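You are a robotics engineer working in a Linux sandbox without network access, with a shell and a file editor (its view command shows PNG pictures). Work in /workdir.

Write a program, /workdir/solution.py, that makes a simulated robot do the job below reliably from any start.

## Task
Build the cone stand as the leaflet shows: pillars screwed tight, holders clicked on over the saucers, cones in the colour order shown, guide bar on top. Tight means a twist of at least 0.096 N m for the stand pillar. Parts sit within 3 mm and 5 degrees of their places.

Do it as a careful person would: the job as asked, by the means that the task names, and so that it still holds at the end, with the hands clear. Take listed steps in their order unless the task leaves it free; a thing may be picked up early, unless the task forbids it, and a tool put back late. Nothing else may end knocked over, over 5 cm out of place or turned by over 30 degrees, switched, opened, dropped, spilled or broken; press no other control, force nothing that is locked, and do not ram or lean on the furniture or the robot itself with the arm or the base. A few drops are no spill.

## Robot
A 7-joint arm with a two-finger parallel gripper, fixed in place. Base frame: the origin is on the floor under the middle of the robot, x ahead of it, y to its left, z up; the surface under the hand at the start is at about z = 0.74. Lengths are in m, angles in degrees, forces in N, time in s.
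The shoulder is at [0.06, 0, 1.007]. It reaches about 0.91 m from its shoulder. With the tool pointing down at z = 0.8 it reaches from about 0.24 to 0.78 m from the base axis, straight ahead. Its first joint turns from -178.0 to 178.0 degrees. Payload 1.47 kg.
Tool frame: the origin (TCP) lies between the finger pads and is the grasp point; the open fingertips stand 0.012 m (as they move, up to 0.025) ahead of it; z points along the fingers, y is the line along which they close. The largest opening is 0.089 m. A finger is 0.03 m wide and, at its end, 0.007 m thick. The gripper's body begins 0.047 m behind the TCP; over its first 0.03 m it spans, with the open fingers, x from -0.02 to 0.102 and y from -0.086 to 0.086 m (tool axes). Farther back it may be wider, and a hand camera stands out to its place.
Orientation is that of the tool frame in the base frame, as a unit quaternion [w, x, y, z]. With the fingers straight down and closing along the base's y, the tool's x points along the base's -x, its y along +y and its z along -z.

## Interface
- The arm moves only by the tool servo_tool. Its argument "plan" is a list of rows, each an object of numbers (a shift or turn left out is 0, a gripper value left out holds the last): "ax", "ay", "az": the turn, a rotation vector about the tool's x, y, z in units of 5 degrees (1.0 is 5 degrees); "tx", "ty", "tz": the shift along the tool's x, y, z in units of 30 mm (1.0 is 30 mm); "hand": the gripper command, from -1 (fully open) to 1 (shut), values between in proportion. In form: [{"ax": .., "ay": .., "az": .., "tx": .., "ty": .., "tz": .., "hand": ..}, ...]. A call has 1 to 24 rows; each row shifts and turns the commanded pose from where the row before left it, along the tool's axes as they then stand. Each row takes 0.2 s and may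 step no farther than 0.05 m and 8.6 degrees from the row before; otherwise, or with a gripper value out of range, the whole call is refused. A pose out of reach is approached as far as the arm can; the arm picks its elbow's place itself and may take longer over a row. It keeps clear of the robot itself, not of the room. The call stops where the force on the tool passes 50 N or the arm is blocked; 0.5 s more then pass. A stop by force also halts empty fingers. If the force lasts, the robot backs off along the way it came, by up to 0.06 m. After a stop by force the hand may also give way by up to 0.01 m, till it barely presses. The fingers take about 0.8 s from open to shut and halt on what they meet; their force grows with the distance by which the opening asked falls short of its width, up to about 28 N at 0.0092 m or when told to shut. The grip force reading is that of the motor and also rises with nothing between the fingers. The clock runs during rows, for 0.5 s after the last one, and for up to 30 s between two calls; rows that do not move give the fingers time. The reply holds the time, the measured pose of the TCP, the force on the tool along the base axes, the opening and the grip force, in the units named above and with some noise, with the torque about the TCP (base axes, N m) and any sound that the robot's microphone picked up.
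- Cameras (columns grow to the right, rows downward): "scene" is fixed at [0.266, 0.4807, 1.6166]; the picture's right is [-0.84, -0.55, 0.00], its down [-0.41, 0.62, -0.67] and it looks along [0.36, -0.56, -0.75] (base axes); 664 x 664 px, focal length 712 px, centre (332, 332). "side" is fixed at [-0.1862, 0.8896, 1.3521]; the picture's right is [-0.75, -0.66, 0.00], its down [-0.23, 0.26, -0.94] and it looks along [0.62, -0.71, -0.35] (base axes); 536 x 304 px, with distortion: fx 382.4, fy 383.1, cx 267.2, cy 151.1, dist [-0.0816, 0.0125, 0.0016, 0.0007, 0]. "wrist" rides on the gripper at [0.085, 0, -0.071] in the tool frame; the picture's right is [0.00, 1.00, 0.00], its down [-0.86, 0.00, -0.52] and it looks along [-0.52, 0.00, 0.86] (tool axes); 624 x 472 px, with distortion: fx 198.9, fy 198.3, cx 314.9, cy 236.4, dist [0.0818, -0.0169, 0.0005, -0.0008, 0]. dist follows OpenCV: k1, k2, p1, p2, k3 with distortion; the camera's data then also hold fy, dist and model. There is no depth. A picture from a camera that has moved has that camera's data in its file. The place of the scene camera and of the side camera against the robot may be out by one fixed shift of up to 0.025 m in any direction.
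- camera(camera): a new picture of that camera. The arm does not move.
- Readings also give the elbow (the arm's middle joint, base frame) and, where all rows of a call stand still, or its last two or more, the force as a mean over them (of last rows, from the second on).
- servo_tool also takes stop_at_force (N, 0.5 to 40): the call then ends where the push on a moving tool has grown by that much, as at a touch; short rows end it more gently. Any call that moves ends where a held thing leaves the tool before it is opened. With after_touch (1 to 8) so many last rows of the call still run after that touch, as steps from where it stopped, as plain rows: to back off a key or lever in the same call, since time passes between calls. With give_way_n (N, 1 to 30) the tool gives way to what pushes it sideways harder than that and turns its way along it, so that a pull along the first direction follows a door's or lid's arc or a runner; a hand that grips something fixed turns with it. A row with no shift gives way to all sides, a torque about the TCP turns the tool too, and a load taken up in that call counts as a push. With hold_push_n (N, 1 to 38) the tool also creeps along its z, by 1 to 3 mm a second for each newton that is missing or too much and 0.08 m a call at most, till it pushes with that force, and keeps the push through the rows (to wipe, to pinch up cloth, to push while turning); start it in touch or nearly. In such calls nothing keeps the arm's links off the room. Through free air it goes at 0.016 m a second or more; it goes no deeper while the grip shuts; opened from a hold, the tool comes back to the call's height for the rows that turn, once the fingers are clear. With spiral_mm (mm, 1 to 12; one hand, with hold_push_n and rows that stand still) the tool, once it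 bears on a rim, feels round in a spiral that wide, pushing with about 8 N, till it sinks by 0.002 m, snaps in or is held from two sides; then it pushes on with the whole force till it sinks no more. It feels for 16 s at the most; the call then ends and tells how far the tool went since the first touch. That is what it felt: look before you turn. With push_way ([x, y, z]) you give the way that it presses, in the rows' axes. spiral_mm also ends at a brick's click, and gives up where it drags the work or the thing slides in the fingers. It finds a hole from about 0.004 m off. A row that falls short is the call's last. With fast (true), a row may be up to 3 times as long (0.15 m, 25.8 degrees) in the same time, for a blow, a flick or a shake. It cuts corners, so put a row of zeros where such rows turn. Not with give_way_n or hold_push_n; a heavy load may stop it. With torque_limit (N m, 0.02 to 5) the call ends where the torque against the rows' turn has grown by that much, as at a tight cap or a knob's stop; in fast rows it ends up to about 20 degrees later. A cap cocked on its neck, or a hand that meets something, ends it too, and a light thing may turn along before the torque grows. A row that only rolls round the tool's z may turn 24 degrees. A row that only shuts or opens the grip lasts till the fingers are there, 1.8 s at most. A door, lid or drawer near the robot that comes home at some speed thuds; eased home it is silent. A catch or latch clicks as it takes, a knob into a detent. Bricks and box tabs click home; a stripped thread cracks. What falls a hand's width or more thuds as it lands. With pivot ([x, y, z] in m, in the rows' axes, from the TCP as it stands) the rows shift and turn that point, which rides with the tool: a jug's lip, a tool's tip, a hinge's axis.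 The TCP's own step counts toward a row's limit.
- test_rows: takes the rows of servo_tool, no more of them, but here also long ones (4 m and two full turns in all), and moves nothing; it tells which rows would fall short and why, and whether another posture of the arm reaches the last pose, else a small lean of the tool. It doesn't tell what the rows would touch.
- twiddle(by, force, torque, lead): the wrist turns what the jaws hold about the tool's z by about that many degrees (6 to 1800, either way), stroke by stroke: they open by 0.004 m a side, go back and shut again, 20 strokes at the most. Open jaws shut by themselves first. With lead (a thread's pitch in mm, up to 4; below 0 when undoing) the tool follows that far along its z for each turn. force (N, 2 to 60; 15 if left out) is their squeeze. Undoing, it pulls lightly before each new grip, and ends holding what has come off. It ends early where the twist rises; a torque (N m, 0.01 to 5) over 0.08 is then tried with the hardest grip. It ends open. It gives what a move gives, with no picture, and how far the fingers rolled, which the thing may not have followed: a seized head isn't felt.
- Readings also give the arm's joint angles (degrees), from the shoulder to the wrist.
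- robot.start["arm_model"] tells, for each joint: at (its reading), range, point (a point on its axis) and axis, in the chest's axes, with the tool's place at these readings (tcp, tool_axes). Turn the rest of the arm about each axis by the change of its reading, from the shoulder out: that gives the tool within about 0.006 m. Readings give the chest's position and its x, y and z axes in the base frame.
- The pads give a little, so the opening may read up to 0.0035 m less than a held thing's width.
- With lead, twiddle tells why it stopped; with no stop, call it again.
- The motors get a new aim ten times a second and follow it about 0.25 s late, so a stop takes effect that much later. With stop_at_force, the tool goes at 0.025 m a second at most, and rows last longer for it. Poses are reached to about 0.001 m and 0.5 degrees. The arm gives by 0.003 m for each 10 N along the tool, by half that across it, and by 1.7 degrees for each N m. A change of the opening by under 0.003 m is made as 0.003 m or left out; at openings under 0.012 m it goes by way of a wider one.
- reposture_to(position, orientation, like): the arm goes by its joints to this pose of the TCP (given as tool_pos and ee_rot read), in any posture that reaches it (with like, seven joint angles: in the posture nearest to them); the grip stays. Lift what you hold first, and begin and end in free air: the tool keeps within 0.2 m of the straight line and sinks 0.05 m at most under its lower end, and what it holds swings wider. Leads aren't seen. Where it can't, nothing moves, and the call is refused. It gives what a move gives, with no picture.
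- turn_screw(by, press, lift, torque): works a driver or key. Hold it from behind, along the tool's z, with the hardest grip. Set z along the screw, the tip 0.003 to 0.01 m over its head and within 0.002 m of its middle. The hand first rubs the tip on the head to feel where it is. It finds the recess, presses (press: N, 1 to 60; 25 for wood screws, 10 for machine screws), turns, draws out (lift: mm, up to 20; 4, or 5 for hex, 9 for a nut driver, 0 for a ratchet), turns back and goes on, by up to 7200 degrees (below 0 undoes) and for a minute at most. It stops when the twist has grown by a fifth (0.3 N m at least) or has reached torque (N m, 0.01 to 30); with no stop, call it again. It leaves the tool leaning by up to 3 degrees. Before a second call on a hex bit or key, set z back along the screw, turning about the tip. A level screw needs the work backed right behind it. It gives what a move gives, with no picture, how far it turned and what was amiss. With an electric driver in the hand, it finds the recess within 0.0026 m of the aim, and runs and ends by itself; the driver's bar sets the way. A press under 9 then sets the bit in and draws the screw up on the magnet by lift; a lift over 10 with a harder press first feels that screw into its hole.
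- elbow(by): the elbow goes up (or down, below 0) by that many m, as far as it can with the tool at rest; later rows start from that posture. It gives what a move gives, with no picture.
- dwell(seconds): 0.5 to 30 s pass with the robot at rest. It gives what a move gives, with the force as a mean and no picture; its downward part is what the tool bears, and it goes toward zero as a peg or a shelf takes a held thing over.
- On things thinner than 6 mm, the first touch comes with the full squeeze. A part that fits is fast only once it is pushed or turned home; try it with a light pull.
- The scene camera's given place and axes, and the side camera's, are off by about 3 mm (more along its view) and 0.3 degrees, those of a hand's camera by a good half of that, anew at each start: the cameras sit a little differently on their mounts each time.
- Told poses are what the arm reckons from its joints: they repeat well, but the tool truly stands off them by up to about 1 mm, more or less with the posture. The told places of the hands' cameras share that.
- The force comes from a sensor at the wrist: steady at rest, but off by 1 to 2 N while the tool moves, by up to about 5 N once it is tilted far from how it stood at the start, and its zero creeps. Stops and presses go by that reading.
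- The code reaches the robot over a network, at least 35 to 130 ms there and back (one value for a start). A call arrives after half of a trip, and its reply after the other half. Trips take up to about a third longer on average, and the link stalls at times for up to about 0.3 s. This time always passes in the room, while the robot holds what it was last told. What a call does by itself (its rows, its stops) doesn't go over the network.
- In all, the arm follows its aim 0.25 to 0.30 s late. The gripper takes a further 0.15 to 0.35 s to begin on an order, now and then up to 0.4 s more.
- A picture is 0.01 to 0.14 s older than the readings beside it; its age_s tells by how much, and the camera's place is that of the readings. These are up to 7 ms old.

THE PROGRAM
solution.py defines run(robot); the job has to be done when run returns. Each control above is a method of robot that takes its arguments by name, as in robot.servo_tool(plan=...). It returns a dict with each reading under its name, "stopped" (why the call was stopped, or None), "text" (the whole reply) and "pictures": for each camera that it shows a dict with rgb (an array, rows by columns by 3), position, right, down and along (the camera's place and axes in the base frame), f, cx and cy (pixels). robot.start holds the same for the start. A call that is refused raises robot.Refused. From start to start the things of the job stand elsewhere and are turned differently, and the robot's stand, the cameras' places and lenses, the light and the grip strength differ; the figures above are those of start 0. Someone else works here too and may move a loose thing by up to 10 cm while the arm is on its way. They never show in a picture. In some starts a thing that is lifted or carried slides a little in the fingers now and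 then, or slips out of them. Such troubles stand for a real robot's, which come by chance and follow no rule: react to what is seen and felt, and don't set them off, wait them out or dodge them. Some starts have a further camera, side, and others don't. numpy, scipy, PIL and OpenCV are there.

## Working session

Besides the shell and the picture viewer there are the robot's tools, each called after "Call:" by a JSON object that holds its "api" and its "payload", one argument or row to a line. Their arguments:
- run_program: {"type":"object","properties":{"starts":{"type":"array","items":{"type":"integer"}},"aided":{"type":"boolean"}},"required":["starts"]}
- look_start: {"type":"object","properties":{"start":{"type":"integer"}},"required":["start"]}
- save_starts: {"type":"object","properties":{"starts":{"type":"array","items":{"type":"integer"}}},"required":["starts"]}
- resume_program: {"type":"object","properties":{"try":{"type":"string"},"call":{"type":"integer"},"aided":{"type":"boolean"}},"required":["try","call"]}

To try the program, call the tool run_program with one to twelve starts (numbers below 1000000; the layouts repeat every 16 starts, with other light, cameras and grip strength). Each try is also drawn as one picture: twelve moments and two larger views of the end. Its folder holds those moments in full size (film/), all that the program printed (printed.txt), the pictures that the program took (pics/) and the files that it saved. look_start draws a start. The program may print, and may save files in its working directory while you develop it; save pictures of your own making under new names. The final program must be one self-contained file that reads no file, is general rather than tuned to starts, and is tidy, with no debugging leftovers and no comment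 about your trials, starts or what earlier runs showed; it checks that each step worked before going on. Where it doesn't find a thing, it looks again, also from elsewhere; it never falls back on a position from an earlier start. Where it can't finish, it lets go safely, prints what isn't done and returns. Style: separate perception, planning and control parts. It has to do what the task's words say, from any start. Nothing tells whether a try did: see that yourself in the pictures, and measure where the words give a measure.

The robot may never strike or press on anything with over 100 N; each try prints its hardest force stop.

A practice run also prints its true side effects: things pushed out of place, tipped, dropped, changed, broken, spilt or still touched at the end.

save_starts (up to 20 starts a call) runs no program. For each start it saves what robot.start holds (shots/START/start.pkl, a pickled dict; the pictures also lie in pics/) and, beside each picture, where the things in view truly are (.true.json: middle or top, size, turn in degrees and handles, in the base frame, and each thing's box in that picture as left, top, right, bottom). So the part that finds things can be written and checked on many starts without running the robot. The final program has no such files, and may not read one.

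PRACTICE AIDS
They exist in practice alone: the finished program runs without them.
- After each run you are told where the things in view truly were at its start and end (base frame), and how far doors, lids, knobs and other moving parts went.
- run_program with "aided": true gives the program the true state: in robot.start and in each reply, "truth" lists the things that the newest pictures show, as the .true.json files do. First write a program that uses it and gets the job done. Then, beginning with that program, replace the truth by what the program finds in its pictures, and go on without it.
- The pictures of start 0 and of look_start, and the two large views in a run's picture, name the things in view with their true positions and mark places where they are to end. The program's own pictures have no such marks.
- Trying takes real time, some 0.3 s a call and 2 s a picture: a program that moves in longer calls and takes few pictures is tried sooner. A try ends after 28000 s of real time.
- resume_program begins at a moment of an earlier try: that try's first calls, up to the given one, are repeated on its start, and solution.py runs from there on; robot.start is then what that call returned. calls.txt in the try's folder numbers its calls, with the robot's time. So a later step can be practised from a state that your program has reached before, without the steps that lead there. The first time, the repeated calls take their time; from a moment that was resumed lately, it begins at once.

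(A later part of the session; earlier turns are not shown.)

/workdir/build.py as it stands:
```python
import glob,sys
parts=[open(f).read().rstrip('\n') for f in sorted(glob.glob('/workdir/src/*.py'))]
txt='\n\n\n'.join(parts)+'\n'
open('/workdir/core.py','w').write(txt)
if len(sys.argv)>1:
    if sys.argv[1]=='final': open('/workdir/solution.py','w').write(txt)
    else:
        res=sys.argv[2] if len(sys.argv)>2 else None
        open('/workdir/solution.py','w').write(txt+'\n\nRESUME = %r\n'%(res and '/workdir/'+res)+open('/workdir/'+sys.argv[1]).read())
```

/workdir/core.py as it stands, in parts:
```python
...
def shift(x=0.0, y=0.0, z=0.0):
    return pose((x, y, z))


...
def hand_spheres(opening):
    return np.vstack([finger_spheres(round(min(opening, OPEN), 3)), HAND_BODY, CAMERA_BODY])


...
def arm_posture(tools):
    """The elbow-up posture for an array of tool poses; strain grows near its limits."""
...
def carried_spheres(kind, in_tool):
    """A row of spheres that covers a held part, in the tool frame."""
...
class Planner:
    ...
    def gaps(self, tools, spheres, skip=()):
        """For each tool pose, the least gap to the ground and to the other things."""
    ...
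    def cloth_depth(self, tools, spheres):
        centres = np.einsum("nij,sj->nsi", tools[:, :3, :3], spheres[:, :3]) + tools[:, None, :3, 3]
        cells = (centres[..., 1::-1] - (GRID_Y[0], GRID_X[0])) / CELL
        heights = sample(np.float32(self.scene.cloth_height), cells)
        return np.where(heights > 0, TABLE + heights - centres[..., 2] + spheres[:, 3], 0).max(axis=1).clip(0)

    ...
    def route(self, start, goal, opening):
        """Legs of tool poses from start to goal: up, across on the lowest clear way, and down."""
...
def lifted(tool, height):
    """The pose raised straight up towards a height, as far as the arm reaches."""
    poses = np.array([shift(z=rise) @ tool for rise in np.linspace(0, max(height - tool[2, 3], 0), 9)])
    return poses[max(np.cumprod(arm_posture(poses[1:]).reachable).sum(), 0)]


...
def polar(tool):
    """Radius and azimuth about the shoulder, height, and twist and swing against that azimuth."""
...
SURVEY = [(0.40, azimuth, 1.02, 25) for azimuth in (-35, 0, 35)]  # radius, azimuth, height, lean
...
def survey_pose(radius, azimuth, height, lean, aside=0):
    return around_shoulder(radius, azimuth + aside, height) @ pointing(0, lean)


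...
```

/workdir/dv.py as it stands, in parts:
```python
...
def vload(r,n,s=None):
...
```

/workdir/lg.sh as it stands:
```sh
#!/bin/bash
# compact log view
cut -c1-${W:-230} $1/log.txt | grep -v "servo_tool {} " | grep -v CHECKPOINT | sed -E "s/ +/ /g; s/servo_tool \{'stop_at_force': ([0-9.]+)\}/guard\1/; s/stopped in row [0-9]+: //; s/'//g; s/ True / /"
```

```bash
cd /workdir; f() { ./lg.sh runs/024_start$1 | awk -v a=$2 -v b=$3 '$1>=a && $1<=b' | sed -E 's/servo_tool //; s/tilt/t/g; s/the tool went since the first touch/went/' | cut -c1-${4:-175}; }; f 5 25 120; echo; f 6 98 108
```

```text
 26 70.6 v11 refine pillar m0.38 err [ 0.2 -0.4 0. ] t 0/0
 30 77.2 guard4.0 [0.637, -0.3857, 0.8935] F [0.0, -0.1, 0.1] w 0.0371 J2 54 J3 -13 J7 22 
 30 77.2 lowered, left -0.5 mm, xy off [-0.2 -0.3]
 33 80.1 v12 held s0.31 pillar m0.41 err [ 0.9 -0.7 -0.7] t 0/0 <- [ 1. -0.7 -0.7] t 0/0
 36 86.5 v13 held s0.33 pillar m0.48 err [0.3 0.3 0.8] t 0/0 <- [0.3 0.2 0.8] t 0/0
 36 86.5 v13 track base m0.45 err [-0.8 -0.3 -0.1] t 0/0 yaw -0.4
 38 87.8 v14 held s0.29 pillar m0.41 err [ 0.6 -0.6 0.6] t 0/0 <- [ 0.6 -0.6 0.7] t 0/0
 38 87.8 v14 track base m0.45 err [-0.8 -0.4 -0.1] t 0/0 yaw -0.4
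 41 91.5 guard4.0 [0.6822, -0.0471, 0.9102] F [0.3, 0.0, 0.0] w 0.0169 J2 32 J3 0 J7 1 TOUCH
 41 91.5 lowered, left 13.0 mm, xy off [0. 0.4]
 42 108.8 {hold_push_n: 8.0, spiral_mm: 4} [0.6831, -0.0472, 0.9089] F [-1.7, -1.5, 6.0] w 0.0169 J2 33 J3 -0 J7 2 went: [0.0006, 0.0001, -0.0013]
 43 110.2 {hold_push_n: 1.0} [0.6829, -0.0454, 0.9093] F [0.0, -0.3, 0.5] w 0.0169 J2 33 J3 0 J7 1 
 44 111.4 guard4.0 [0.683, -0.0456, 0.9093] F [-0.1, -0.7, 0.2] w 0.0169 J2 33 J3 0 J7 1 TOUCH
 44 111.4 lowered, left 12.1 mm, xy off [ 0.1 -0.2]
 45 128.7 {hold_push_n: 8.0, spiral_mm: 4} [0.6836, -0.0448, 0.9078] F [-0.7, -2.1, 7.2] w 0.0169 J2 33 J3 0 J7 2 went: [0.0001, 0.0007, -0.0013]
 46 130.1 {hold_push_n: 1.0} [0.6815, -0.0432, 0.9077] F [-0.3, 0.0, 0.1] w 0.0169 J2 33 J3 0 J7 1 
 47 131.3 guard4.0 [0.6817, -0.0434, 0.9077] F [-0.2, 0.0, 0.4] w 0.0169 J2 32 J3 0 J7 1 TOUCH
 47 131.3 lowered, left 10.5 mm, xy off [ 0.2 -0.2]
 47 131.3 TROUBLE the pillar did not go on
 50 136.6 v15 held s0.28 pillar m0.29 err [ 3.1 -1.3 -0.5] t 25/22 <- [ 3.2 -1.3 -0.5] t 24/22
 52 139.6 v16 held s0.43 pillar m0.55 err [0.3 0.6 0.9] t 22/22 <- [ 2.4 1. -0.6] t 25/22
 54 142.6 v17 held s0.23 pillar m0.29 err [0.2 0.8 0.6] t 22/22 <- [0.2 0.8 0.6] t 22/22
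 54 142.6 STOCK missing [pillar] lea0.53 pil0.54 con0.43 bas0.45 bar0.50 sau0.65 sau0.44 sau0.43 hol0.40 hol0.32 hol0.31 red0.56 tea0.49 yel0.40 pil0.29
 57 155.5 v18 held s0.33 pillar m0.46 err [1.1 0.2 0.5] t 0/0 <- [1.1 0.2 0.5] t 0/0
 57 155.5 v18 track base m0.48 err [-0.6 -0.4 0. ] t 0/0 yaw -0.3
 59 156.8 v19 held s0.29 pillar m0.39 err [ 0.6 -0. 0.3] t 0/0 <- [ 0.6 -0. 0.3] t 0/0
 59 156.8 v19 track base m0.44 err [-0.8 -0.3 -0. ] t 0/0 yaw -0.4
 60 158.9 guard4.0 [0.6822, -0.0481, 0.9036] F [0.6, -0.3, -1.5] w 0.0169 J2 31 J3 -3 J7 -0 TOUCH
 60 158.9 lowered, left 8.7 mm, xy off [ 1.1 -0.8]
 65 165.1 v20 track base m0.41 err [-0.8 0.6 -0. ] t 0/0 yaw 0.4
 69 172.6 guard4.0 [0.6818, -0.0478, 0.9046] F [-0.3, -0.2, 0.1] w 0.0392 J2 33 J3 -3 J7 -1 
 69 172.6 lowered, left -1.4 mm, xy off [-0.3 0.1]
 70 235.7 twiddle {by: 1800, force: 15, torque: 0.13, lead: 1.25} [0.683, -0.0482, 0.9006] F [0.0, 0.2, 0.2] w 0.0263 J2 37 J3 -30 J7 159 fingers rolled: 1070.0 | strokes: 7
 71 271.1 twiddle {by: 1800, force: 15, torque: 0.13, lead: 1.25} [0.6825, -0.0488, 0.9002] F [-0.1, -0.3, 0.1] w 0.0263 J2 34 J3 -20 J7 104 fingers rolled: 309.0 | strokes: 4
 73 273.0 v21 track base m0.34 err [ 0.9 -0. -0.1] t 0/0 yaw 0.5
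 73 273.0 TROUBLE no part for the next step is found within reach
 86 296.9 STOCK missing [] lea0.53 pil0.54 con0.43 bas0.34 pil0.39 bar0.52 sau0.64 sau0.55 sau0.43 hol0.40 hol0.38 hol0.36 red0.53 tea0.52 yel0.43 pil0.36
 86 296.9 PICK pillar [ 0.718 -0.384 0.839] mount cost 1.6 lean 20 w 0.017
 88 310.5 reposture_to {} [0.4038, -0.2412, 1.0604] F [-0.3, -0.3, 0.3] w 0.0263 J2 -12 J3 -2 J7 0 
 91 315.7 v28 refine pillar m0.40 err [0.4 0.2 0. ] t 0/0
 93 317.2 v29 refine pillar m0.40 err [0.4 0.1 0. ] t 0/0
 96 322.7 guard4.0 [0.7178, -0.3846, 0.8934] F [-0.4, -0.2, -0.1] w 0.0371 J2 53 J3 -5 J7 35 
 96 322.7 lowered, left -0.6 mm, xy off [0.4 0.3]
 99 325.6 v30 held s0.23 pillar m0.30 err [ 0. -0.7 -0.7] t 0/0 <- [ 0.2 -0.6 -0.7] t 1/0
 100 328.9 TROUBLE a move was stopped: the held thing left the tool; the commanded pose is now the measured one
 113 352.3 STOCK missing [] lea0.53 pil0.54 con0.43 bas0.34 pil0.39 bar0.47 sau0.63 sau0.57 sau0.41 hol0.36 hol0.35 hol0.30 red0.54 tea0.49 yel0.46 pil0.38
 113 352.3 PICK pillar [ 0.56 -0.289 0.839] mount cost 0.0 lean 0 w 0.017
 116 365.4 v37 refine pillar m0.35 err [ 0.3 -0.3 0.1] t 0/0
 118 367.3 v38 refine pillar m0.35 err [ 0.2 -0.3 0.1] t 0/0

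 98 375.8 v29 refine saucer m0.32 err [ 0.1 0.4 -0. ] t 0/0
 100 377.6 v30 refine saucer m0.32 err [ 0. 0.3 -0. ] t 0/0
 104 383.6 guard4.0 [0.7119, 0.3002, 0.7754] F [-0.3, 0.1, 0.2] w 0.0779 J2 70 J3 7 J7 2 
 104 383.6 lowered, left -0.8 mm, xy off [-0.1 -0.1]
 107 386.8 v31 held s0.23 saucer m0.23 err [ 0.2 0.3 -0.7] t 0/0 <- [ 0.2 0.2 -0.6] t 0/0
 107 386.8 TROUBLE there is no clear way for the hand
 108 390.6 TROUBLE there is no clear way for the hand
```

```bash
cd /workdir; f() { ./lg.sh runs/024_start$1 | awk -v a=$2 -v b=$3 '$1>=a && $1<=b' | sed -E 's/servo_tool //; s/tilt/t/g; s/the tool went since the first touch/went/' | cut -c1-${4:-175}; }; f 5 468 473; echo; f 9 119 126; for x in "5 471" "6 106" "9 123"; do set -- $x; sed -n "$2,+3p" runs/024_start$1/joints.txt; done;  ls runs/024_start5/v*.pkl | tail -1
cat > e29.py <<'E'
from dv import *
r,s,n=map(int,sys.argv[1:4]); v,sc,d=vload(r,n,s); pl=Planner(sc); T=v.tool
if len(sys.argv)>4: sc.held=None
print('tool',T[:3,3].round(3),'polar',polar(T).round(2),'lifted',lifted(T,1.1)[2,3],'reach',arm_posture(T[None]).reachable)
sp=hand_spheres(v.opening)
if sc.held: sp=np.vstack([sp,carried_spheres(sc.held.kind,sc.in_tool)])
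for dz in (0,.02,.04,.06,.1): P=(shift(z=dz)@T)[None]; print(dz,np.round(pl.gaps(P,sp),3).ravel(),pl.cloth_depth(P,sp))
print(pl.route(T,survey_pose(*SURVEY[0]),v.opening) is not None)
E
python e29.py 24 6 31
```

```text
 469 1102.0 guard4.0 [0.6174, -0.4555, 0.7783] F [-0.6, -0.4, 0.1] w 0.0403 J2 71 J3 -8 J7 -41 
 469 1102.0 lowered, left -0.7 mm, xy off [-0.3 -0.6]
 472 1104.3 v124 held s0.35 bar m0.35 err [ 0.2 0. -0.4] t 1/0 yaw -0.1 <- [ 0.3 0. -0.5] t 1/0 yaw -0.1
 472 1104.3 TROUBLE there is no clear way for the hand
 473 1108.6 TROUBLE there is no clear way for the hand

 119 442.0 v36 refine saucer m0.40 err [ 0.4 1. -0. ] t 0/0
 120 445.9 guard4.0 [0.7107, 0.2003, 0.7746] F [0.9, -0.4, 0.4] w 0.0775 J2 50 J3 10 J7 5 
 120 445.9 lowered, left -1.5 mm, xy off [ 0. -0.1]
 123 449.2 v37 held s0.20 saucer m0.18 err [ 0.6 1.4 -0.5] t 0/0 <- [ 0.6 1.3 -0.4] t 0/0
 124 452.3 TROUBLE a move was stopped: the held thing left the tool; the commanded pose is now the measured one
 125 453.9 TROUBLE there is no clear way for the hand
 126 456.2 TROUBLE there is no clear way for the hand
471 servo_tool [0.6181, -0.4558, 0.7942] [-36.5, 70.2, -8.0, 35.5, 7.2, 74.5, -41.0]
472 camera None None
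473 servo_tool [0.6182, -0.4557, 0.7941] [-36.5, 70.2, -8.0, 35.5, 7.2, 74.5, -41.0]
474 servo_tool [0.6182, -0.4557, 0.7941] [-36.5, 70.2, -8.0, 35.5, 7.2, 74.5, -41.0]
106 servo_tool [0.712, 0.3001, 0.805] [22.3, 68.7, 7.3, 36.3, -7.0, 75.5, 2.0]
107 camera None None
108 servo_tool [0.7121, 0.3, 0.8049] [22.2, 68.7, 7.3, 36.3, -7.0, 75.5, 2.0]
109 servo_tool [0.7121, 0.3, 0.8049] [22.2, 68.7, 7.3, 36.3, -7.0, 75.5, 2.0]
123 camera None None
124 servo_tool [0.711, 0.2002, 0.9969] [10.7, 39.8, 11.1, 58.0, -7.2, 75.9, 3.2]
125 servo_tool [0.7109, 0.2, 1.0566] [12.9, 45.3, 10.5, 38.5, -7.5, 89.8, 2.5]
126 servo_tool [0.7108, 0.1999, 1.0568] [12.9, 45.3, 10.5, 38.5, -7.5, 89.8, 2.5]
runs/024_start5/v124.pkl
tool [0.712 0.3   0.805] polar [ 0.72 24.72  0.8   0.06 -0.    0.    0.  ] lifted 0.805 reach [ True]
0 [0.005 0.037] [0.]
0.02 [-1.    0.05] [0.]
0.04 [-1.    0.05] [0.]
0.06 [-1.    0.05] [0.]
0.1 [-1.    0.05] [0.]
True
```

```bash
cd /workdir; f() { ./lg.sh runs/024_start$1 | awk -v a=$2 -v b=$3 '$1>=a && $1<=b' | sed -E 's/servo_tool //; s/tilt/t/g; s/the tool went since the first touch/went/; s/STOCK missing (\[[^]]*\]).*/STOCK \1/' | cut -c1-${4:-175}; }; f 8 140 166 130; echo ...;  f 8 210 278 130 | grep -v "refine\|guard"
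```

```text
 141 472.5 guard4.0 [0.5587, -0.0948, 0.783] F [-0.8, 0.3, 1.0] w 0.058 J2 26 J3 0 J7 -43 TOUCH
 141 472.5 lowered, left 3.7 mm, xy off [-0.1 -0.4]
 144 475.5 v41 track base m0.27 err [ 1.9 0.7 -0.2] t 0/0 yaw -0.1
 144 475.5 v41 seated saucer m0.36 err [1.5 0.1 0.1] t 0/0
 144 475.5 PICK holder [ 0.566 -0.29 0.763] rest cost 5.0 lean 0 w 0.031
 148 486.3 v42 refine holder m0.22 err [ 1. -1.1 -0.6] t 96/96
 150 488.1 v43 refine holder m0.24 err [ 0.7 -1.1 -0.6] t 96/96
 154 494.1 guard4.0 [0.5623, -0.2895, 0.7757] F [0.0, 0.3, 0.2] w 0.0505 J2 36 J3 -14 J7 28 
 154 494.1 lowered, left -1.1 mm, xy off [-0.6 -0.1]
 157 496.9 v44 held s0.22 holder m0.19 err [ 0.8 -2.2 3. ] t 95/96 <- [ 0.2 -1.3 -0.1] t 96/96
 157 496.9 TROUBLE there is no room to put the holder down as it is held
 160 501.8 v45 held s0.23 holder m0.17 err [ 0.7 -0.5 2.5] t 120/121 <- [ 0.5 -0.5 2.5] t 120/121
 162 504.7 v46 held s0.25 holder m0.19 err [1. 0.5 2.8] t 120/121 <- [1. 0.4 2.8] t 120/121
 164 507.6 v47 held s0.27 holder m0.19 err [0.1 0.5 2.6] t 120/121 <- [0.1 0.4 2.6] t 120/121
 164 507.6 STOCK []
 164 507.6 TROUBLE there is no room to put the holder down as it is held
...
 212 627.8 v66 held s0.28 holder m0.21 err [0.6 0.1 1.8] t 121/121 <- [0.6 0.1 1.8] t 121/121
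 214 630.7 v67 held s0.25 holder m0.20 err [0.8 0.1 1.9] t 121/121 <- [0.7 0.1 1.9] t 121/121
 216 633.6 v68 held s0.28 holder m0.26 err [0.4 0.9 1.7] t 122/121 <- [-1.4 0.2 1.2] t 121/121
 216 633.6 STOCK []
 216 633.6 TROUBLE there is no room to put the holder down as it is held
 218 644.9 TROUBLE a move was stopped: the held thing left the tool; the commanded pose is now the measured one
 231 665.7 STOCK []
 231 665.7 PICK holder [ 0.506 -0.202 0.754] rest cost 5.7 lean 6 w 0.050
 241 687.8 lowered, left -0.6 mm, xy off [-0.7 -0.2]
 244 691.1 v77 held s0.34 holder m0.43 err [-1.3 2.6 2.6] t 96/96 <- [-0.6 -0.4 -0.5] t 96/96
 244 691.1 TROUBLE there is no room to put the holder down as it is held
 248 699.7 v78 held s0.32 holder m0.32 err [ 1.7 -1.6 3.7] t 90/90 <- [ 1.8 -1.7 3.7] t 90/90
 249 701.4 TROUBLE a move was stopped: the held thing left the tool; the commanded pose is now the measured one
 262 726.2 STOCK [holder]
 262 726.2 PICK holder [ 0.406 -0.157 0.754] rest cost 3.5 lean 44 w 0.031
 269 745.6 lowered, left -0.2 mm, xy off [ 0.1 -0.7]
 272 748.2 v87 held s0.17 holder m0.17 err [ 0.3 -0.1 -0.6] t 96/96 <- [ 0.2 -0.1 -0.5] t 96/96
 273 752.3 TROUBLE a move was stopped: the held thing left the tool; the commanded pose is now the measured one
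 275 759.2 TROUBLE the holder slipped out of the fingers
 276 762.1 lowered, left 46.6 mm, xy off [0.6 0.1]
 278 767.5 END real 840 s cpu 102
```

```bash
cd /workdir; for x in "5 100" "9 124" "10 173" "8 218" "8 249" "8 273"; do set -- $x; echo "start $1"; awk -v n=$2 '$1>=n-2 && $1<=n && $2!="camera"' runs/024_start$1/joints.txt | cut -d']' -f1; awk -v n=$2 '$1==n' runs/024_start$1/log.txt | head -1 | cut -c1-260; done; f() { ./lg.sh runs/024_start$1 | awk -v a=$2 -v b=$3 '$1>=a && $1<=b' | sed -E 's/servo_tool //; s/tilt/t/g; s/the tool went since the first touch/went/; s/STOCK missing (\[[^]]*\]).*/STOCK \1/' | cut -c1-${4:-175}; }; f 10 52 64 140; f 10 138 146 130; f 10 166 190 130;  f 10 398 414 200
```

```text
start 5
98 servo_tool [0.7178, -0.3848, 0.9339
100 servo_tool [0.5087, -0.2624, 0.9501
 100  328.9      servo_tool {} [0.5087, -0.2624, 0.9501] F [-0.5, -0.2, -0.1] w 0.0 J2 -0 J3 -5 J7 44 stopped in row 12: the held thing left the tool; the commanded pose is now the measured one
start 9
122 servo_tool [0.7109, 0.2007, 0.8147
124 servo_tool [0.711, 0.2002, 0.9969
 124  452.3      servo_tool {} [0.711, 0.2002, 0.9969] F [0.8, -0.2, 0.5] w 0.0044 J2 40 J3 11 J7 3 heard: thud | stopped in row 7: the held thing left the tool; the commanded pose is now the measured one
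start 10
171 servo_tool [0.6173, 0.3097, 0.8167
173 servo_tool [0.5708, 0.096, 0.899
 173  589.8      servo_tool {} [0.5708, 0.096, 0.899] F [-0.1, -0.2, 0.1] w 0.0106 J2 13 J3 6 J7 -9 stopped in row 15: the held thing left the tool; the commanded pose is now the measured one
start 8
217 servo_tool [0.4232, 0.169, 1.0798
218 servo_tool [0.3884, -0.2298, 1.0205
 218  644.9      servo_tool {} [0.3884, -0.2298, 1.0205] F [-0.1, 0.3, -0.4] w 0.0 J2 -37 J3 -26 J7 18 heard: thud | stopped in row 17: the held thing left the tool; the commanded pose is now the measured one
start 8
247 servo_tool [0.3425, -0.2824, 1.0194
249 servo_tool [0.423, -0.1696, 1.0208
 249  701.4      servo_tool {} [0.423, -0.1696, 1.0208] F [-0.6, 0.1, -0.9] w 0.0267 J2 -33 J3 0 J7 0 heard: thud | stopped in row 6: the held thing left the tool; the commanded pose is now the measured one
start 8
271 servo_tool [0.4014, -0.1654, 0.8115
273 servo_tool [0.3534, -0.2873, 0.8149
 273  752.3      servo_tool {} [0.3534, -0.2873, 0.8149] F [0.1, -0.2, -0.7] w 0.0 J2 8 J3 6 J7 142 stopped in row 16: the held thing left the tool; the commanded pose is now the measured one
 54 210.1 v20 held s0.24 pillar m0.28 err [ 0.8 -0.1 6.2] t 0/1 <- [ 0.8 -0. 6.2] t 0/1
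 54 210.1 v20 track base m0.32 err [ 0.1 -0.1 -0.1] t 0/0 yaw -0.1
 58 214.2 guard4.0 [0.7008, 0.1111, 0.9154] F [0.2, -0.2, 0.6] w 0.0168 J2 32 J3 -3 J7 6 TOUCH
 58 214.2 lowered, left 17.9 mm, xy off [1.4 0.2]
 59 222.8 {hold_push_n: 8.0, spiral_mm: 4} [0.7004, 0.1117, 0.91] F [1.1, -0.2, 0.8] w 0.0168 J2 32 J3 -3 J7 6 went: [-0.0005, 0.0003, -0.00
 60 224.2 {hold_push_n: 1.0} [0.7004, 0.1117, 0.91] F [0.6, -0.2, -0.1] w 0.0168 J2 33 J3 -3 J7 6 
 61 225.4 guard4.0 [0.7005, 0.1117, 0.91] F [0.1, -0.1, 0.5] w 0.0168 J2 33 J3 -3 J7 6 TOUCH
 61 225.4 lowered, left 12.5 mm, xy off [0.1 0. ]
 62 242.7 {hold_push_n: 8.0, spiral_mm: 4} [0.6986, 0.1098, 0.9096] F [5.6, 0.5, 4.8] w 0.0172 J2 31 J3 -3 J7 6 went: [-0.0018, -0.0018, -0.
 63 244.1 {hold_push_n: 1.0} [0.6985, 0.1096, 0.9096] F [8.6, 0.9, -0.3] w 0.0172 J2 31 J3 -3 J7 6 
 64 245.3 guard4.0 [0.6986, 0.1096, 0.9096] F [1.0, 0.1, 0.5] w 0.0168 J2 31 J3 -3 J7 6 TOUCH
 64 245.3 lowered, left 12.1 mm, xy off [0.1 0. ]
 64 245.3 TROUBLE the pillar did not go on
 140 520.2 v39 refine saucer m0.28 err [ 0.3 -0.7 0. ] t 0/0
 142 522.1 v40 refine saucer m0.31 err [ 0.3 -0.4 0. ] t 0/0
 144 526.6 guard4.0 [0.6978, 0.26, 0.7764] F [-0.2, 0.1, 0.3] w 0.0775 J2 58 J3 8 J7 -12 
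 144 526.6 lowered, left 0.1 mm, xy off [0.5 0.4]
 146 530.3 TROUBLE the fingers did not get the saucer
 166 576.8 v48 refine saucer m0.50 err [-0.7 0.4 0.1] t 0/0
 169 582.2 guard4.0 [0.6177, 0.3102, 0.7767] F [-0.2, -0.1, 0.3] w 0.0775 J2 46 J3 14 J7 -23 
 169 582.2 lowered, left 0.4 mm, xy off [ 0.4 -0.2]
 172 585.7 v49 held s0.31 saucer m0.40 err [ 0.3 -0.3 0.4] t 0/0 <- [ 0.3 -0.3 0.3] t 0/0
 173 589.8 TROUBLE a move was stopped: the held thing left the tool; the commanded pose is now the measured one
 186 613.3 STOCK []
 186 613.3 PICK saucer [0.491 0.309 0.755] mount cost 1.2 lean 0 w 0.058
 190 630.5 v56 refine saucer m0.32 err [ 0.2 -0. -0. ] t 0/0
 398 976.7 guard4.0 [0.6443, 0.1017, 0.8466] F [0.0, -0.7, 0.9] w 0.029 J2 30 J3 18 J7 -36 TOUCH
 398 976.7 lowered, left 37.0 mm, xy off [-0.4 -0. ]
 406 988.6 guard4.0 [0.6408, 0.1008, 0.8627] F [-0.7, -0.3, 1.3] w 0.0 J2 30 J3 14 J7 -14 TOUCH
 406 988.6 lowered, left 30.7 mm, xy off [0.6 0.8]
 407 991.6 {hold_push_n: 15.0, give_way_n: 1.0} [0.6418, 0.1008, 0.8537] F [-1.9, -0.5, 15.3] w 0.0 J2 31 J3 14 J7 -15 
 408 994.7 {hold_push_n: 22.0, give_way_n: 1.0} [0.6411, 0.1006, 0.8423] F [-0.1, -0.4, 20.9] w 0.0 J2 31 J3 14 J7 -14 
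 409 997.7 {hold_push_n: 28.0, give_way_n: 1.0} [0.6409, 0.1006, 0.8423] F [-0.8, -0.3, 28.5] w 0.0 J2 31 J3 14 J7 -14 
 410 1000.7 {hold_push_n: 33.0, give_way_n: 1.0} [0.641, 0.1005, 0.8423] F [-1.0, -0.5, 33.6] w 0.0 J2 31 J3 14 J7 -15 
 411 1003.8 {hold_push_n: 38.0, give_way_n: 1.0} [0.6409, 0.1005, 0.8423] F [0.0, -0.1, 38.2] w 0.0 J2 31 J3 14 J7 -14 
 412 1006.8 {hold_push_n: 38.0, give_way_n: 1.0} [0.641, 0.1005, 0.8423] F [1.6, -0.4, 37.8] w 0.0 J2 31 J3 14 J7 -14 
 414 1011.5 {hold_push_n: 1.0, give_way_n: 1.0} [0.635, 0.0995, 0.8429] F [1.0, 0.2, 2.7] w 0.0 J2 30 J3 14 J7 -15 
 414 1011.5 TROUBLE the holder does not go home
```

```bash
cd /workdir; ls; wc -l src/*.py
```

```text
__pycache__
a.log
b.log
build.py
c.log
core.py
dev.py
dv.py
e1.py
e10.py
e11.py
e12.py
e12b.py
e13.py
e14.py
e15.py
e16.py
e17.py
e18.py
e19.py
e2.py
e20.py
e21.py
e22.py
e23.py
e24.py
e25.py
e26.py
e27.py
e28.py
e29.py
e3.py
e4.py
e5.py
e6.py
e7.py
e8.py
e9.py
joints.txt
lg.sh
lib0.py
log.txt
pics
runs
shots
solution.py
src
start0
tools.py
v
  140 src/a_geometry.py
  127 src/b_kit.py
   90 src/c_robot.py
  668 src/d_perception.py
  363 src/e_planning.py
  133 src/f_control.py
  342 src/g_job.py
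 1863 total
```

```bash
cd /workdir; cat src/a_geometry.py src/b_kit.py src/c_robot.py
```

```text
"""Builds a cone stand from its loose parts with one arm, a gripper and the wrist camera.

Sections: geometry, the kit, the robot's shape, perception, planning, control, the job.
Lengths are in metres, angles in degrees, and poses are 4 x 4 matrices in the base frame.
"""
import collections
import functools
import itertools
import re
from dataclasses import dataclass

import cv2
import numpy as np
from scipy import ndimage
from scipy.spatial import ConvexHull
from scipy.spatial.transform import Rotation

# ======================================================================================
# Geometry
# ======================================================================================

UP = np.array([0.0, 0.0, 1.0])


def pose(position=(0, 0, 0), rotation=np.eye(3)):
    result = np.eye(4)
    result[:3, :3], result[:3, 3] = rotation, position
    return result


def shift(x=0.0, y=0.0, z=0.0):
    return pose((x, y, z))


def turn(axis, angle):
    """A pure rotation about "x", "y" or "z"."""
    i, j = {"x": (1, 2), "y": (2, 0), "z": (0, 1)}[axis]
    cos, sin = np.cos(np.radians(angle)), np.sin(np.radians(angle))
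    result = np.eye(4)
    result[i, i], result[i, j], result[j, i], result[j, j] = cos, -sin, sin, cos
    return result


def inverse(frame):
    return pose(-frame[:3, 3] @ frame[:3, :3], frame[:3, :3].T)


def apply(frame, points):
    return np.asarray(points) @ frame[:3, :3].T + frame[:3, 3]


def unit(vectors):
    return vectors / np.maximum(np.linalg.norm(vectors, axis=-1, keepdims=True), 1e-12)


def wrap(angle):
    return (angle + 180.0) % 360.0 - 180.0


def bearing(vector):
    return np.degrees(np.arctan2(vector[1], vector[0]))


def angle_between(a, b):
    return np.degrees(np.arccos(np.clip(unit(a) @ unit(b), -1, 1)))


def distance(a, b):
    return np.linalg.norm(a[:3, 3] - b[:3, 3])


def rotation_between(a, b):
    """The rotation vector (radians, in the axes of a) that turns pose a into pose b."""
    return cv2.Rodrigues(a[:3, :3].T @ b[:3, :3])[0].ravel()


def nudged(frame, step):
    """The pose after a shift step[:3] and a rotation step[3:] (radians) in its own axes."""
    return frame @ pose(step[:3], cv2.Rodrigues(np.array(step[3:], float))[0])


def blend(a, b, share):
    """The pose that share of the straight way from a to b."""
    rotation = a[:3, :3] @ cv2.Rodrigues(share * rotation_between(a, b))[0]
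    return pose(a[:3, 3] + share * (b[:3, 3] - a[:3, 3]), rotation)


class Solid:
    """A convex polyhedron. If it has a colour, its edges are used to find it in pictures."""

    def __init__(self, corners, colour=None):
        self.corners, self.colour = np.array(corners, float), colour
        hull = ConvexHull(self.corners)
        planes = np.unique(hull.equations.round(6) + 0.0, axis=0)
        self.normals, self.offsets = planes[:, :3], planes[:, 3]
        spacing = np.clip(np.ptp(self.corners, axis=0).max() / 30, 0.003, 0.008)
        samples = []
        for face, neighbours in enumerate(hull.neighbors):
            for other in neighbours[neighbours > face]:
                first, second = hull.equations[[face, other], :3]
                if first @ second > 0.9999:
                    continue
                a, b = self.corners[np.intersect1d(*hull.simplices[[face, other]])]
                count = max(1, round(np.linalg.norm(b - a) / spacing))
                samples += [(a + (b - a) * (k + 0.5) / count, unit(b - a), first, second)
                            for k in range(count)]
        self.edge_points, self.edge_ways, *self.edge_faces = np.transpose(samples, (1, 0, 2))
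        self.edge_sharp = np.sum(self.edge_faces[0] * self.edge_faces[1], axis=1) < 0.7

    def gap(self, points):
        """A lower bound of each point's distance; below zero inside."""
        return (points @ self.normals.T + self.offsets).max(axis=-1)

    def hides(self, points, eye, margin):
        """Whether the solid, grown by margin, lies between each point and the eye."""
        start = points @ self.normals.T + self.offsets - margin
        slope = (eye - points) @ self.normals.T + 1e-12
        crossing = -start / slope
        enter = np.where(slope < 0, crossing, 0.0).max(axis=1)
        leave = np.where(slope > 0, crossing, 1.0).min(axis=1)
        return np.maximum(enter, 0) < np.minimum(leave, 1)


class Ring:
    """A circular edge on a part's upper face, such as the mouth of a hole."""

    def __init__(self, radius, height, x=0.0):
        self.outward = np.array(lathe((1, 0), sides=12 if radius < 0.01 else 28))
        self.points = (x, 0, height) + radius * self.outward
        self.ways = np.cross(UP, self.outward)


def block(length, width, bottom, top):
    return list(itertools.product((-length / 2, length / 2), (-width / 2, width / 2), (bottom, top)))


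def lathe(*rings, sides=28, at=(0.0, 0.0)):
    """Corners of a body of revolution about z, from rings of (radius, height)."""
    angles = np.arange(sides) * 2 * np.pi / sides
    return [(at[0] + r * np.cos(a), at[1] + r * np.sin(a), z) for r, z in rings for a in angles]
# ======================================================================================
# The kit: shapes of the parts, each in its own frame (origin at its foot, z along its axis)
# ======================================================================================

TABLE = 0.74
BOARD_THICKNESS = 0.009
BASE_TOP = 0.016
SPINDLES = [(x, 0.005) for x in (-0.075, 0.0, 0.075)]  # left to right, lettering in front
STUDS = [(x, 0.005) for x in (-0.128, 0.128)]
PEGS = [(0.02, -0.005), (0.10, -0.005), (-0.02, 0.005), (-0.10, 0.005)]  # for either way round
SPINDLE_TOP, STUD_TOP = 0.068, 0.025
PILLAR_SHOULDER, PILLAR_LENGTH = 0.165, 0.180
THREAD_PITCH = 1.25  # mm
LEAFLET_SIZE, LEAFLET_LEAN = (0.42, 0.297), 29.5
LEAFLET_FACE = shift(z=0.004) @ turn("x", 90 - LEAFLET_LEAN)  # x to the reader's right, y up the page
CONE_COLOURS = ("red", "teal", "yellow")


@dataclass
class Rest:
    """One way in which a thing lies on the table, and how the search for it goes."""
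    frame: np.ndarray  # the thing's pose over the point of the table under its middle
    slices: tuple  # heights over the table at which its cross-section is sought
    yaws: tuple = (0,)
    flips: tuple = (0,)  # further turns that look alike in cross-section
    slack: tuple = (0.006, 3.0)  # how far its height and tilt may differ from this rest
    cue: str = None  # what to seek, if not its colour


@dataclass
class Kind:
    name: str
    count: int
    solids: list
    rests: list
    round: bool = False
    level_tilts: tuple = (0.0,)  # the tilts at which it rests on a level surface
    rings: tuple = ()

    def __post_init__(self):
        self.colour = self.solids[0].colour
        self.least_match = 0.11 if self.colour in CONE_COLOURS else 0.16  # yarn has soft edges
        self.loose = self.colour not in ("white", "wood")  # a part that goes onto the base
        self.plate = not self.loose and self.name != "leaflet"
        self.corners = np.vstack([solid.corners for solid in self.solids])
        self.middle = (self.corners.min(axis=0) + self.corners.max(axis=0)) / 2
        self.radius = np.linalg.norm(self.corners - self.middle, axis=1).max()


def lying(length, height, tilt):
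    """Pose of a round part on its side, with its middle at that height."""
    return shift(z=height) @ turn("y", tilt) @ shift(z=-length / 2)


def make_kinds():
    half, whole = tuple(range(0, 180, 15)), tuple(range(0, 360, 20))
    fine = tuple(range(0, 180, 3))
    between = BOARD_THICKNESS / 2
    width, height = LEAFLET_SIZE
    page = apply(LEAFLET_FACE @ shift(y=height / 2), block(width, height, -0.002, 0))
    prop = [(x, y, z) for x in (-0.19, 0.19) for y, z in ((0.02, 0), (0.193, 0), (0.135, 0.22))]
    kinds = [
        Kind("leaflet", 1, [Solid(page, "white"), Solid(prop)],
             [Rest(shift(), (0.012, 0.04, 0.08), tuple(range(0, 360, 3)), slack=(0.001, 1.0))]),
        Kind("pillar board", 1,
             [Solid(block(0.30, 0.21, 0, BOARD_THICKNESS), "wood")]
             + [Solid(lathe((0.003, BOARD_THICKNESS), (0.003, 0.018), sides=6, at=at)) for at in PEGS],
             [Rest(shift(), (0.008,), fine, slack=(0.001, 0.1))]),
        Kind("cone board", 1, [Solid(block(0.29, 0.20, 0, BOARD_THICKNESS), "wood")],
             [Rest(shift(), (0.008,), fine, slack=(0.001, 0.1))]),
        Kind("base", 1,
             [Solid(block(0.30, 0.11, 0, BASE_TOP), "white")]
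             + [Solid(lathe((0.003, BASE_TOP), (0.003, SPINDLE_TOP), sides=8, at=at))
                for at in SPINDLES]
             + [Solid(lathe((0.004, BASE_TOP), (0.004, STUD_TOP), sides=8, at=at)) for at in STUDS],
             [Rest(shift(), (0.015,), fine, slack=(0.001, 0.1))]),
        Kind("bar", 1, [Solid(block(0.28, 0.02, 0, 0.008), "black")],
             [Rest(shift(z=z), (z + 0.006,), fine, slack=(0.005, 2.0)) for z in (0.017, 0.003)],
             rings=[Ring(0.0064, 0.0085, x) for x, _ in SPINDLES] + [Ring(0.004, 0.008, x) for x, _ in STUDS]),
        Kind("saucer", 3, [Solid(lathe((0.0284, 0), (0.0288, 0.012)), "black")],
             [Rest(shift(z=0.007), (0.014,), slack=(0.006, 12.0))], True,
             rings=[Ring(0.0042, 0.0026), Ring(0.0263, 0.012)]),
        Kind("holder", 3, [Solid(lathe((0.017, 0), (0.0118, 0.05)), "grey")],
             [Rest(lying(0.05, 0.015 + between, 95.7), (0.02,), half, (0, 180)),
              Rest(shift(z=between), (0.012, 0.03, 0.046))], True, (0.0, 95.8),
             [Ring(0.0027, 0.05)])]
    for colour in CONE_COLOURS:
        kinds.append(Kind(
            colour + " cone", 1,
            [Solid(lathe((0.021, 0.008), (0.0275, 0.0135), (0.0205, 0.0855), (0.013, 0.089)), colour),
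             Solid(lathe((0.023, 0), (0.023, 0.003)), "plain"),
             Solid(lathe((0.0125, 0.089), (0.0116, 0.1)), "plain")],
            [Rest(shift(z=0.007), (0.025, 0.055, 0.085))]
            + [Rest(lying(0.1, z, tilt), (z,), half, (0, 180), (0.008, 12.0))
               for z, tilt in ((0.025, 95.6), (0.038, 82.0))], True, (0.0, 95.6)))
    kinds.append(Kind(
        "pillar", 2,
        [Solid(lathe((0.0098, 0), (0.0098, PILLAR_SHOULDER), sides=6), "plain"),
         Solid(lathe((0.0035, PILLAR_SHOULDER), (0.0035, PILLAR_LENGTH), sides=8))],
        [Rest(shift(z=BOARD_THICKNESS), (0.03, 0.055, 0.08, 0.105, 0.13, 0.155),
              flips=(0, 20, 40), slack=(0.004, 0.5), cue="upright edges")]))
    return {kind.name: kind for kind in kinds}


KINDS = make_kinds()


@dataclass(eq=False)
class Thing:
    kind: Kind
    pose: np.ndarray
    match: float = 0.0  # the share of its outline that the pictures confirmed
    support: float = 0.0  # the same for all its edges, inner ones too
    slack: tuple = (0.002, 3.0)  # how unsure its height and its tilt are
    seat: np.ndarray = None  # once mounted, its pose in the frame of the base

    @property
    def middle(self):
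        return apply(self.pose, self.kind.middle)

    @property
    def tilt(self):
        return angle_between(self.pose[:3, 2], UP)

    def gap(self, points):
        local = apply(inverse(self.pose), points)
        return np.min([solid.gap(local) for solid in self.kind.solids], axis=0)
# ======================================================================================
# The robot's shape and joints
# ======================================================================================

OPEN = 0.089


def fingertip_reach(opening):
    """How far the fingertips stand ahead of the TCP; they swing on 55 mm links."""
    return np.sqrt(0.055 ** 2 - (opening / 2 - 0.009) ** 2) - 0.030


@functools.lru_cache(maxsize=None)
def finger_spheres(opening):
    """Both fingers with their links, as rows of (x, y, z, radius) in the tool frame."""
    pad, tip = opening / 2, fingertip_reach(opening)
    swing = np.arcsin((pad - 0.009) / 0.055) + np.radians(24)
    knee = np.array([0.035 + 0.044 * np.sin(swing), -0.092 + 0.044 * np.cos(swing)])
    chain = np.array([(0.035, -0.092), knee, (pad + 0.022, tip - 0.060), (pad + 0.011, tip - 0.047)])
    spheres = [(x, pad + y, tip, 0.0) for x in (-0.015, 0.015) for y in (0, 0.007)]
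    spheres += [(x, pad + 0.0035, tip - back, 0.0035)
                for x in np.linspace(-0.0115, 0.0115, 5) for back in (0.0035, 0.009)]
    spheres += [(x, pad + 0.007, tip - back, 0.007)
                for x in (-0.008, 0, 0.008) for back in (0.016, 0.024, 0.032, 0.04)]
    spheres += [(0, *(a + share * (b - a)), 0.013)
                for a, b in zip(chain, chain[1:]) for share in (0.5, 1.0)]
    return np.vstack([spheres, np.array(spheres) * (1, -1, 1, 1)])


HAND_BODY = np.array(
    [(x, y, -0.054, 0.008) for x in (-0.014, 0.014) for y in np.linspace(-0.04, 0.04, 11)]
    + [(0, y, -0.067, 0.021) for y in np.linspace(-0.032, 0.032, 5)]
    + [(0, y, -0.088, 0.032) for y in (-0.021, 0, 0.021)]
    + [(0, y, z, 0.039) for y in (-0.015, 0.015) for z in (-0.112, -0.138)]
    + [(0, 0, z, 0.046) for z in (-0.17, -0.2, -0.23)]
    + [(0, -0.04, -0.165, 0.018)]
    + [(-0.043, y, z, 0.016) for y in (-0.007, 0.007) for z in (-0.093, -0.111)])
CAMERA_BODY = np.array([(0.092, 0, -0.075, 0.02), (0.088, 0, -0.09, 0.02), (0.06, 0, -0.108, 0.014)])


def hand_spheres(opening):
    return np.vstack([finger_spheres(round(min(opening, OPEN), 3)), HAND_BODY, CAMERA_BODY])


SHOULDER = np.array([0.06, 0.0, 1.007])
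UPPER_ARM, FOREARM, FOREARM_BEND = 0.2977, 0.3512, np.radians(12.75)
WRIST_BEHIND, WRIST_ASIDE = 0.247, 0.076
LAST_JOINT_RANGE = 155.0

Posture = collections.namedtuple("Posture", "spheres last_joint reachable strain")


def arm_posture(tools):
    """The elbow-up posture for an array of tool poses; strain grows near its limits."""
    def dot(a, b):
        return np.sum(a * b, axis=1, keepdims=True)

    axis = tools[:, :3, 2]
    flange = tools[:, :3, 3] - WRIST_BEHIND * axis
    outward = aside = unit((flange - SHOULDER) * (1, 1, 0))
    for _ in range(5):
        wrist = flange - WRIST_ASIDE * aside
        span = np.linalg.norm(wrist - SHOULDER, axis=1, keepdims=True)
        along = (wrist - SHOULDER) / span
        above = unit(UP - along[:, 2:] * along)
        ahead = np.clip((span ** 2 + UPPER_ARM ** 2 - FOREARM ** 2) / (2 * span), -UPPER_ARM, UPPER_ARM)
        elbow = SHOULDER + ahead * along + np.sqrt(UPPER_ARM ** 2 - ahead ** 2) * above
        chord = unit(wrist - elbow)
        forearm = (np.cos(FOREARM_BEND) * chord
                   + np.sin(FOREARM_BEND) * np.cross(np.cross(along, above), chord))
        straight = dot(forearm, axis)
        aside = unit(forearm - straight * axis)
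    last = np.degrees(np.arctan2(-dot(aside, tools[:, :3, 1]), dot(aside, tools[:, :3, 0])))
    facing = dot(aside, outward)
    reachable = ((span < UPPER_ARM + FOREARM - 0.004) & (dot(wrist - SHOULDER, outward) > 0.15)
                 & (straight < 0.985) & (straight > -0.75) & (facing > 0))
    strain = (0.4 * (last / LAST_JOINT_RANGE) ** 2 + 0.5 * (1 - facing)
              + 5 * np.maximum(straight - 0.8, 0))
    centres = [flange, (flange + wrist) / 2] + [wrist - back * forearm for back in (0, 0.07, 0.14, 0.21)]
    radii = np.tile([0.055, 0.06, 0.075, 0.07, 0.07, 0.07], (len(tools), 1))
    return Posture(np.dstack([np.stack(centres, axis=1), radii]), last[:, 0], reachable[:, 0], strain[:, 0])


def pointing(heading, lean=0.0):
    """The tool pointing down, with the camera's side towards heading and the tips leaning that way."""
    return turn("z", heading) @ turn("x", 180) @ turn("y", lean)


def around_shoulder(radius, azimuth, height):
    return shift(*SHOULDER[:2], height) @ turn("z", azimuth) @ shift(x=radius)
```

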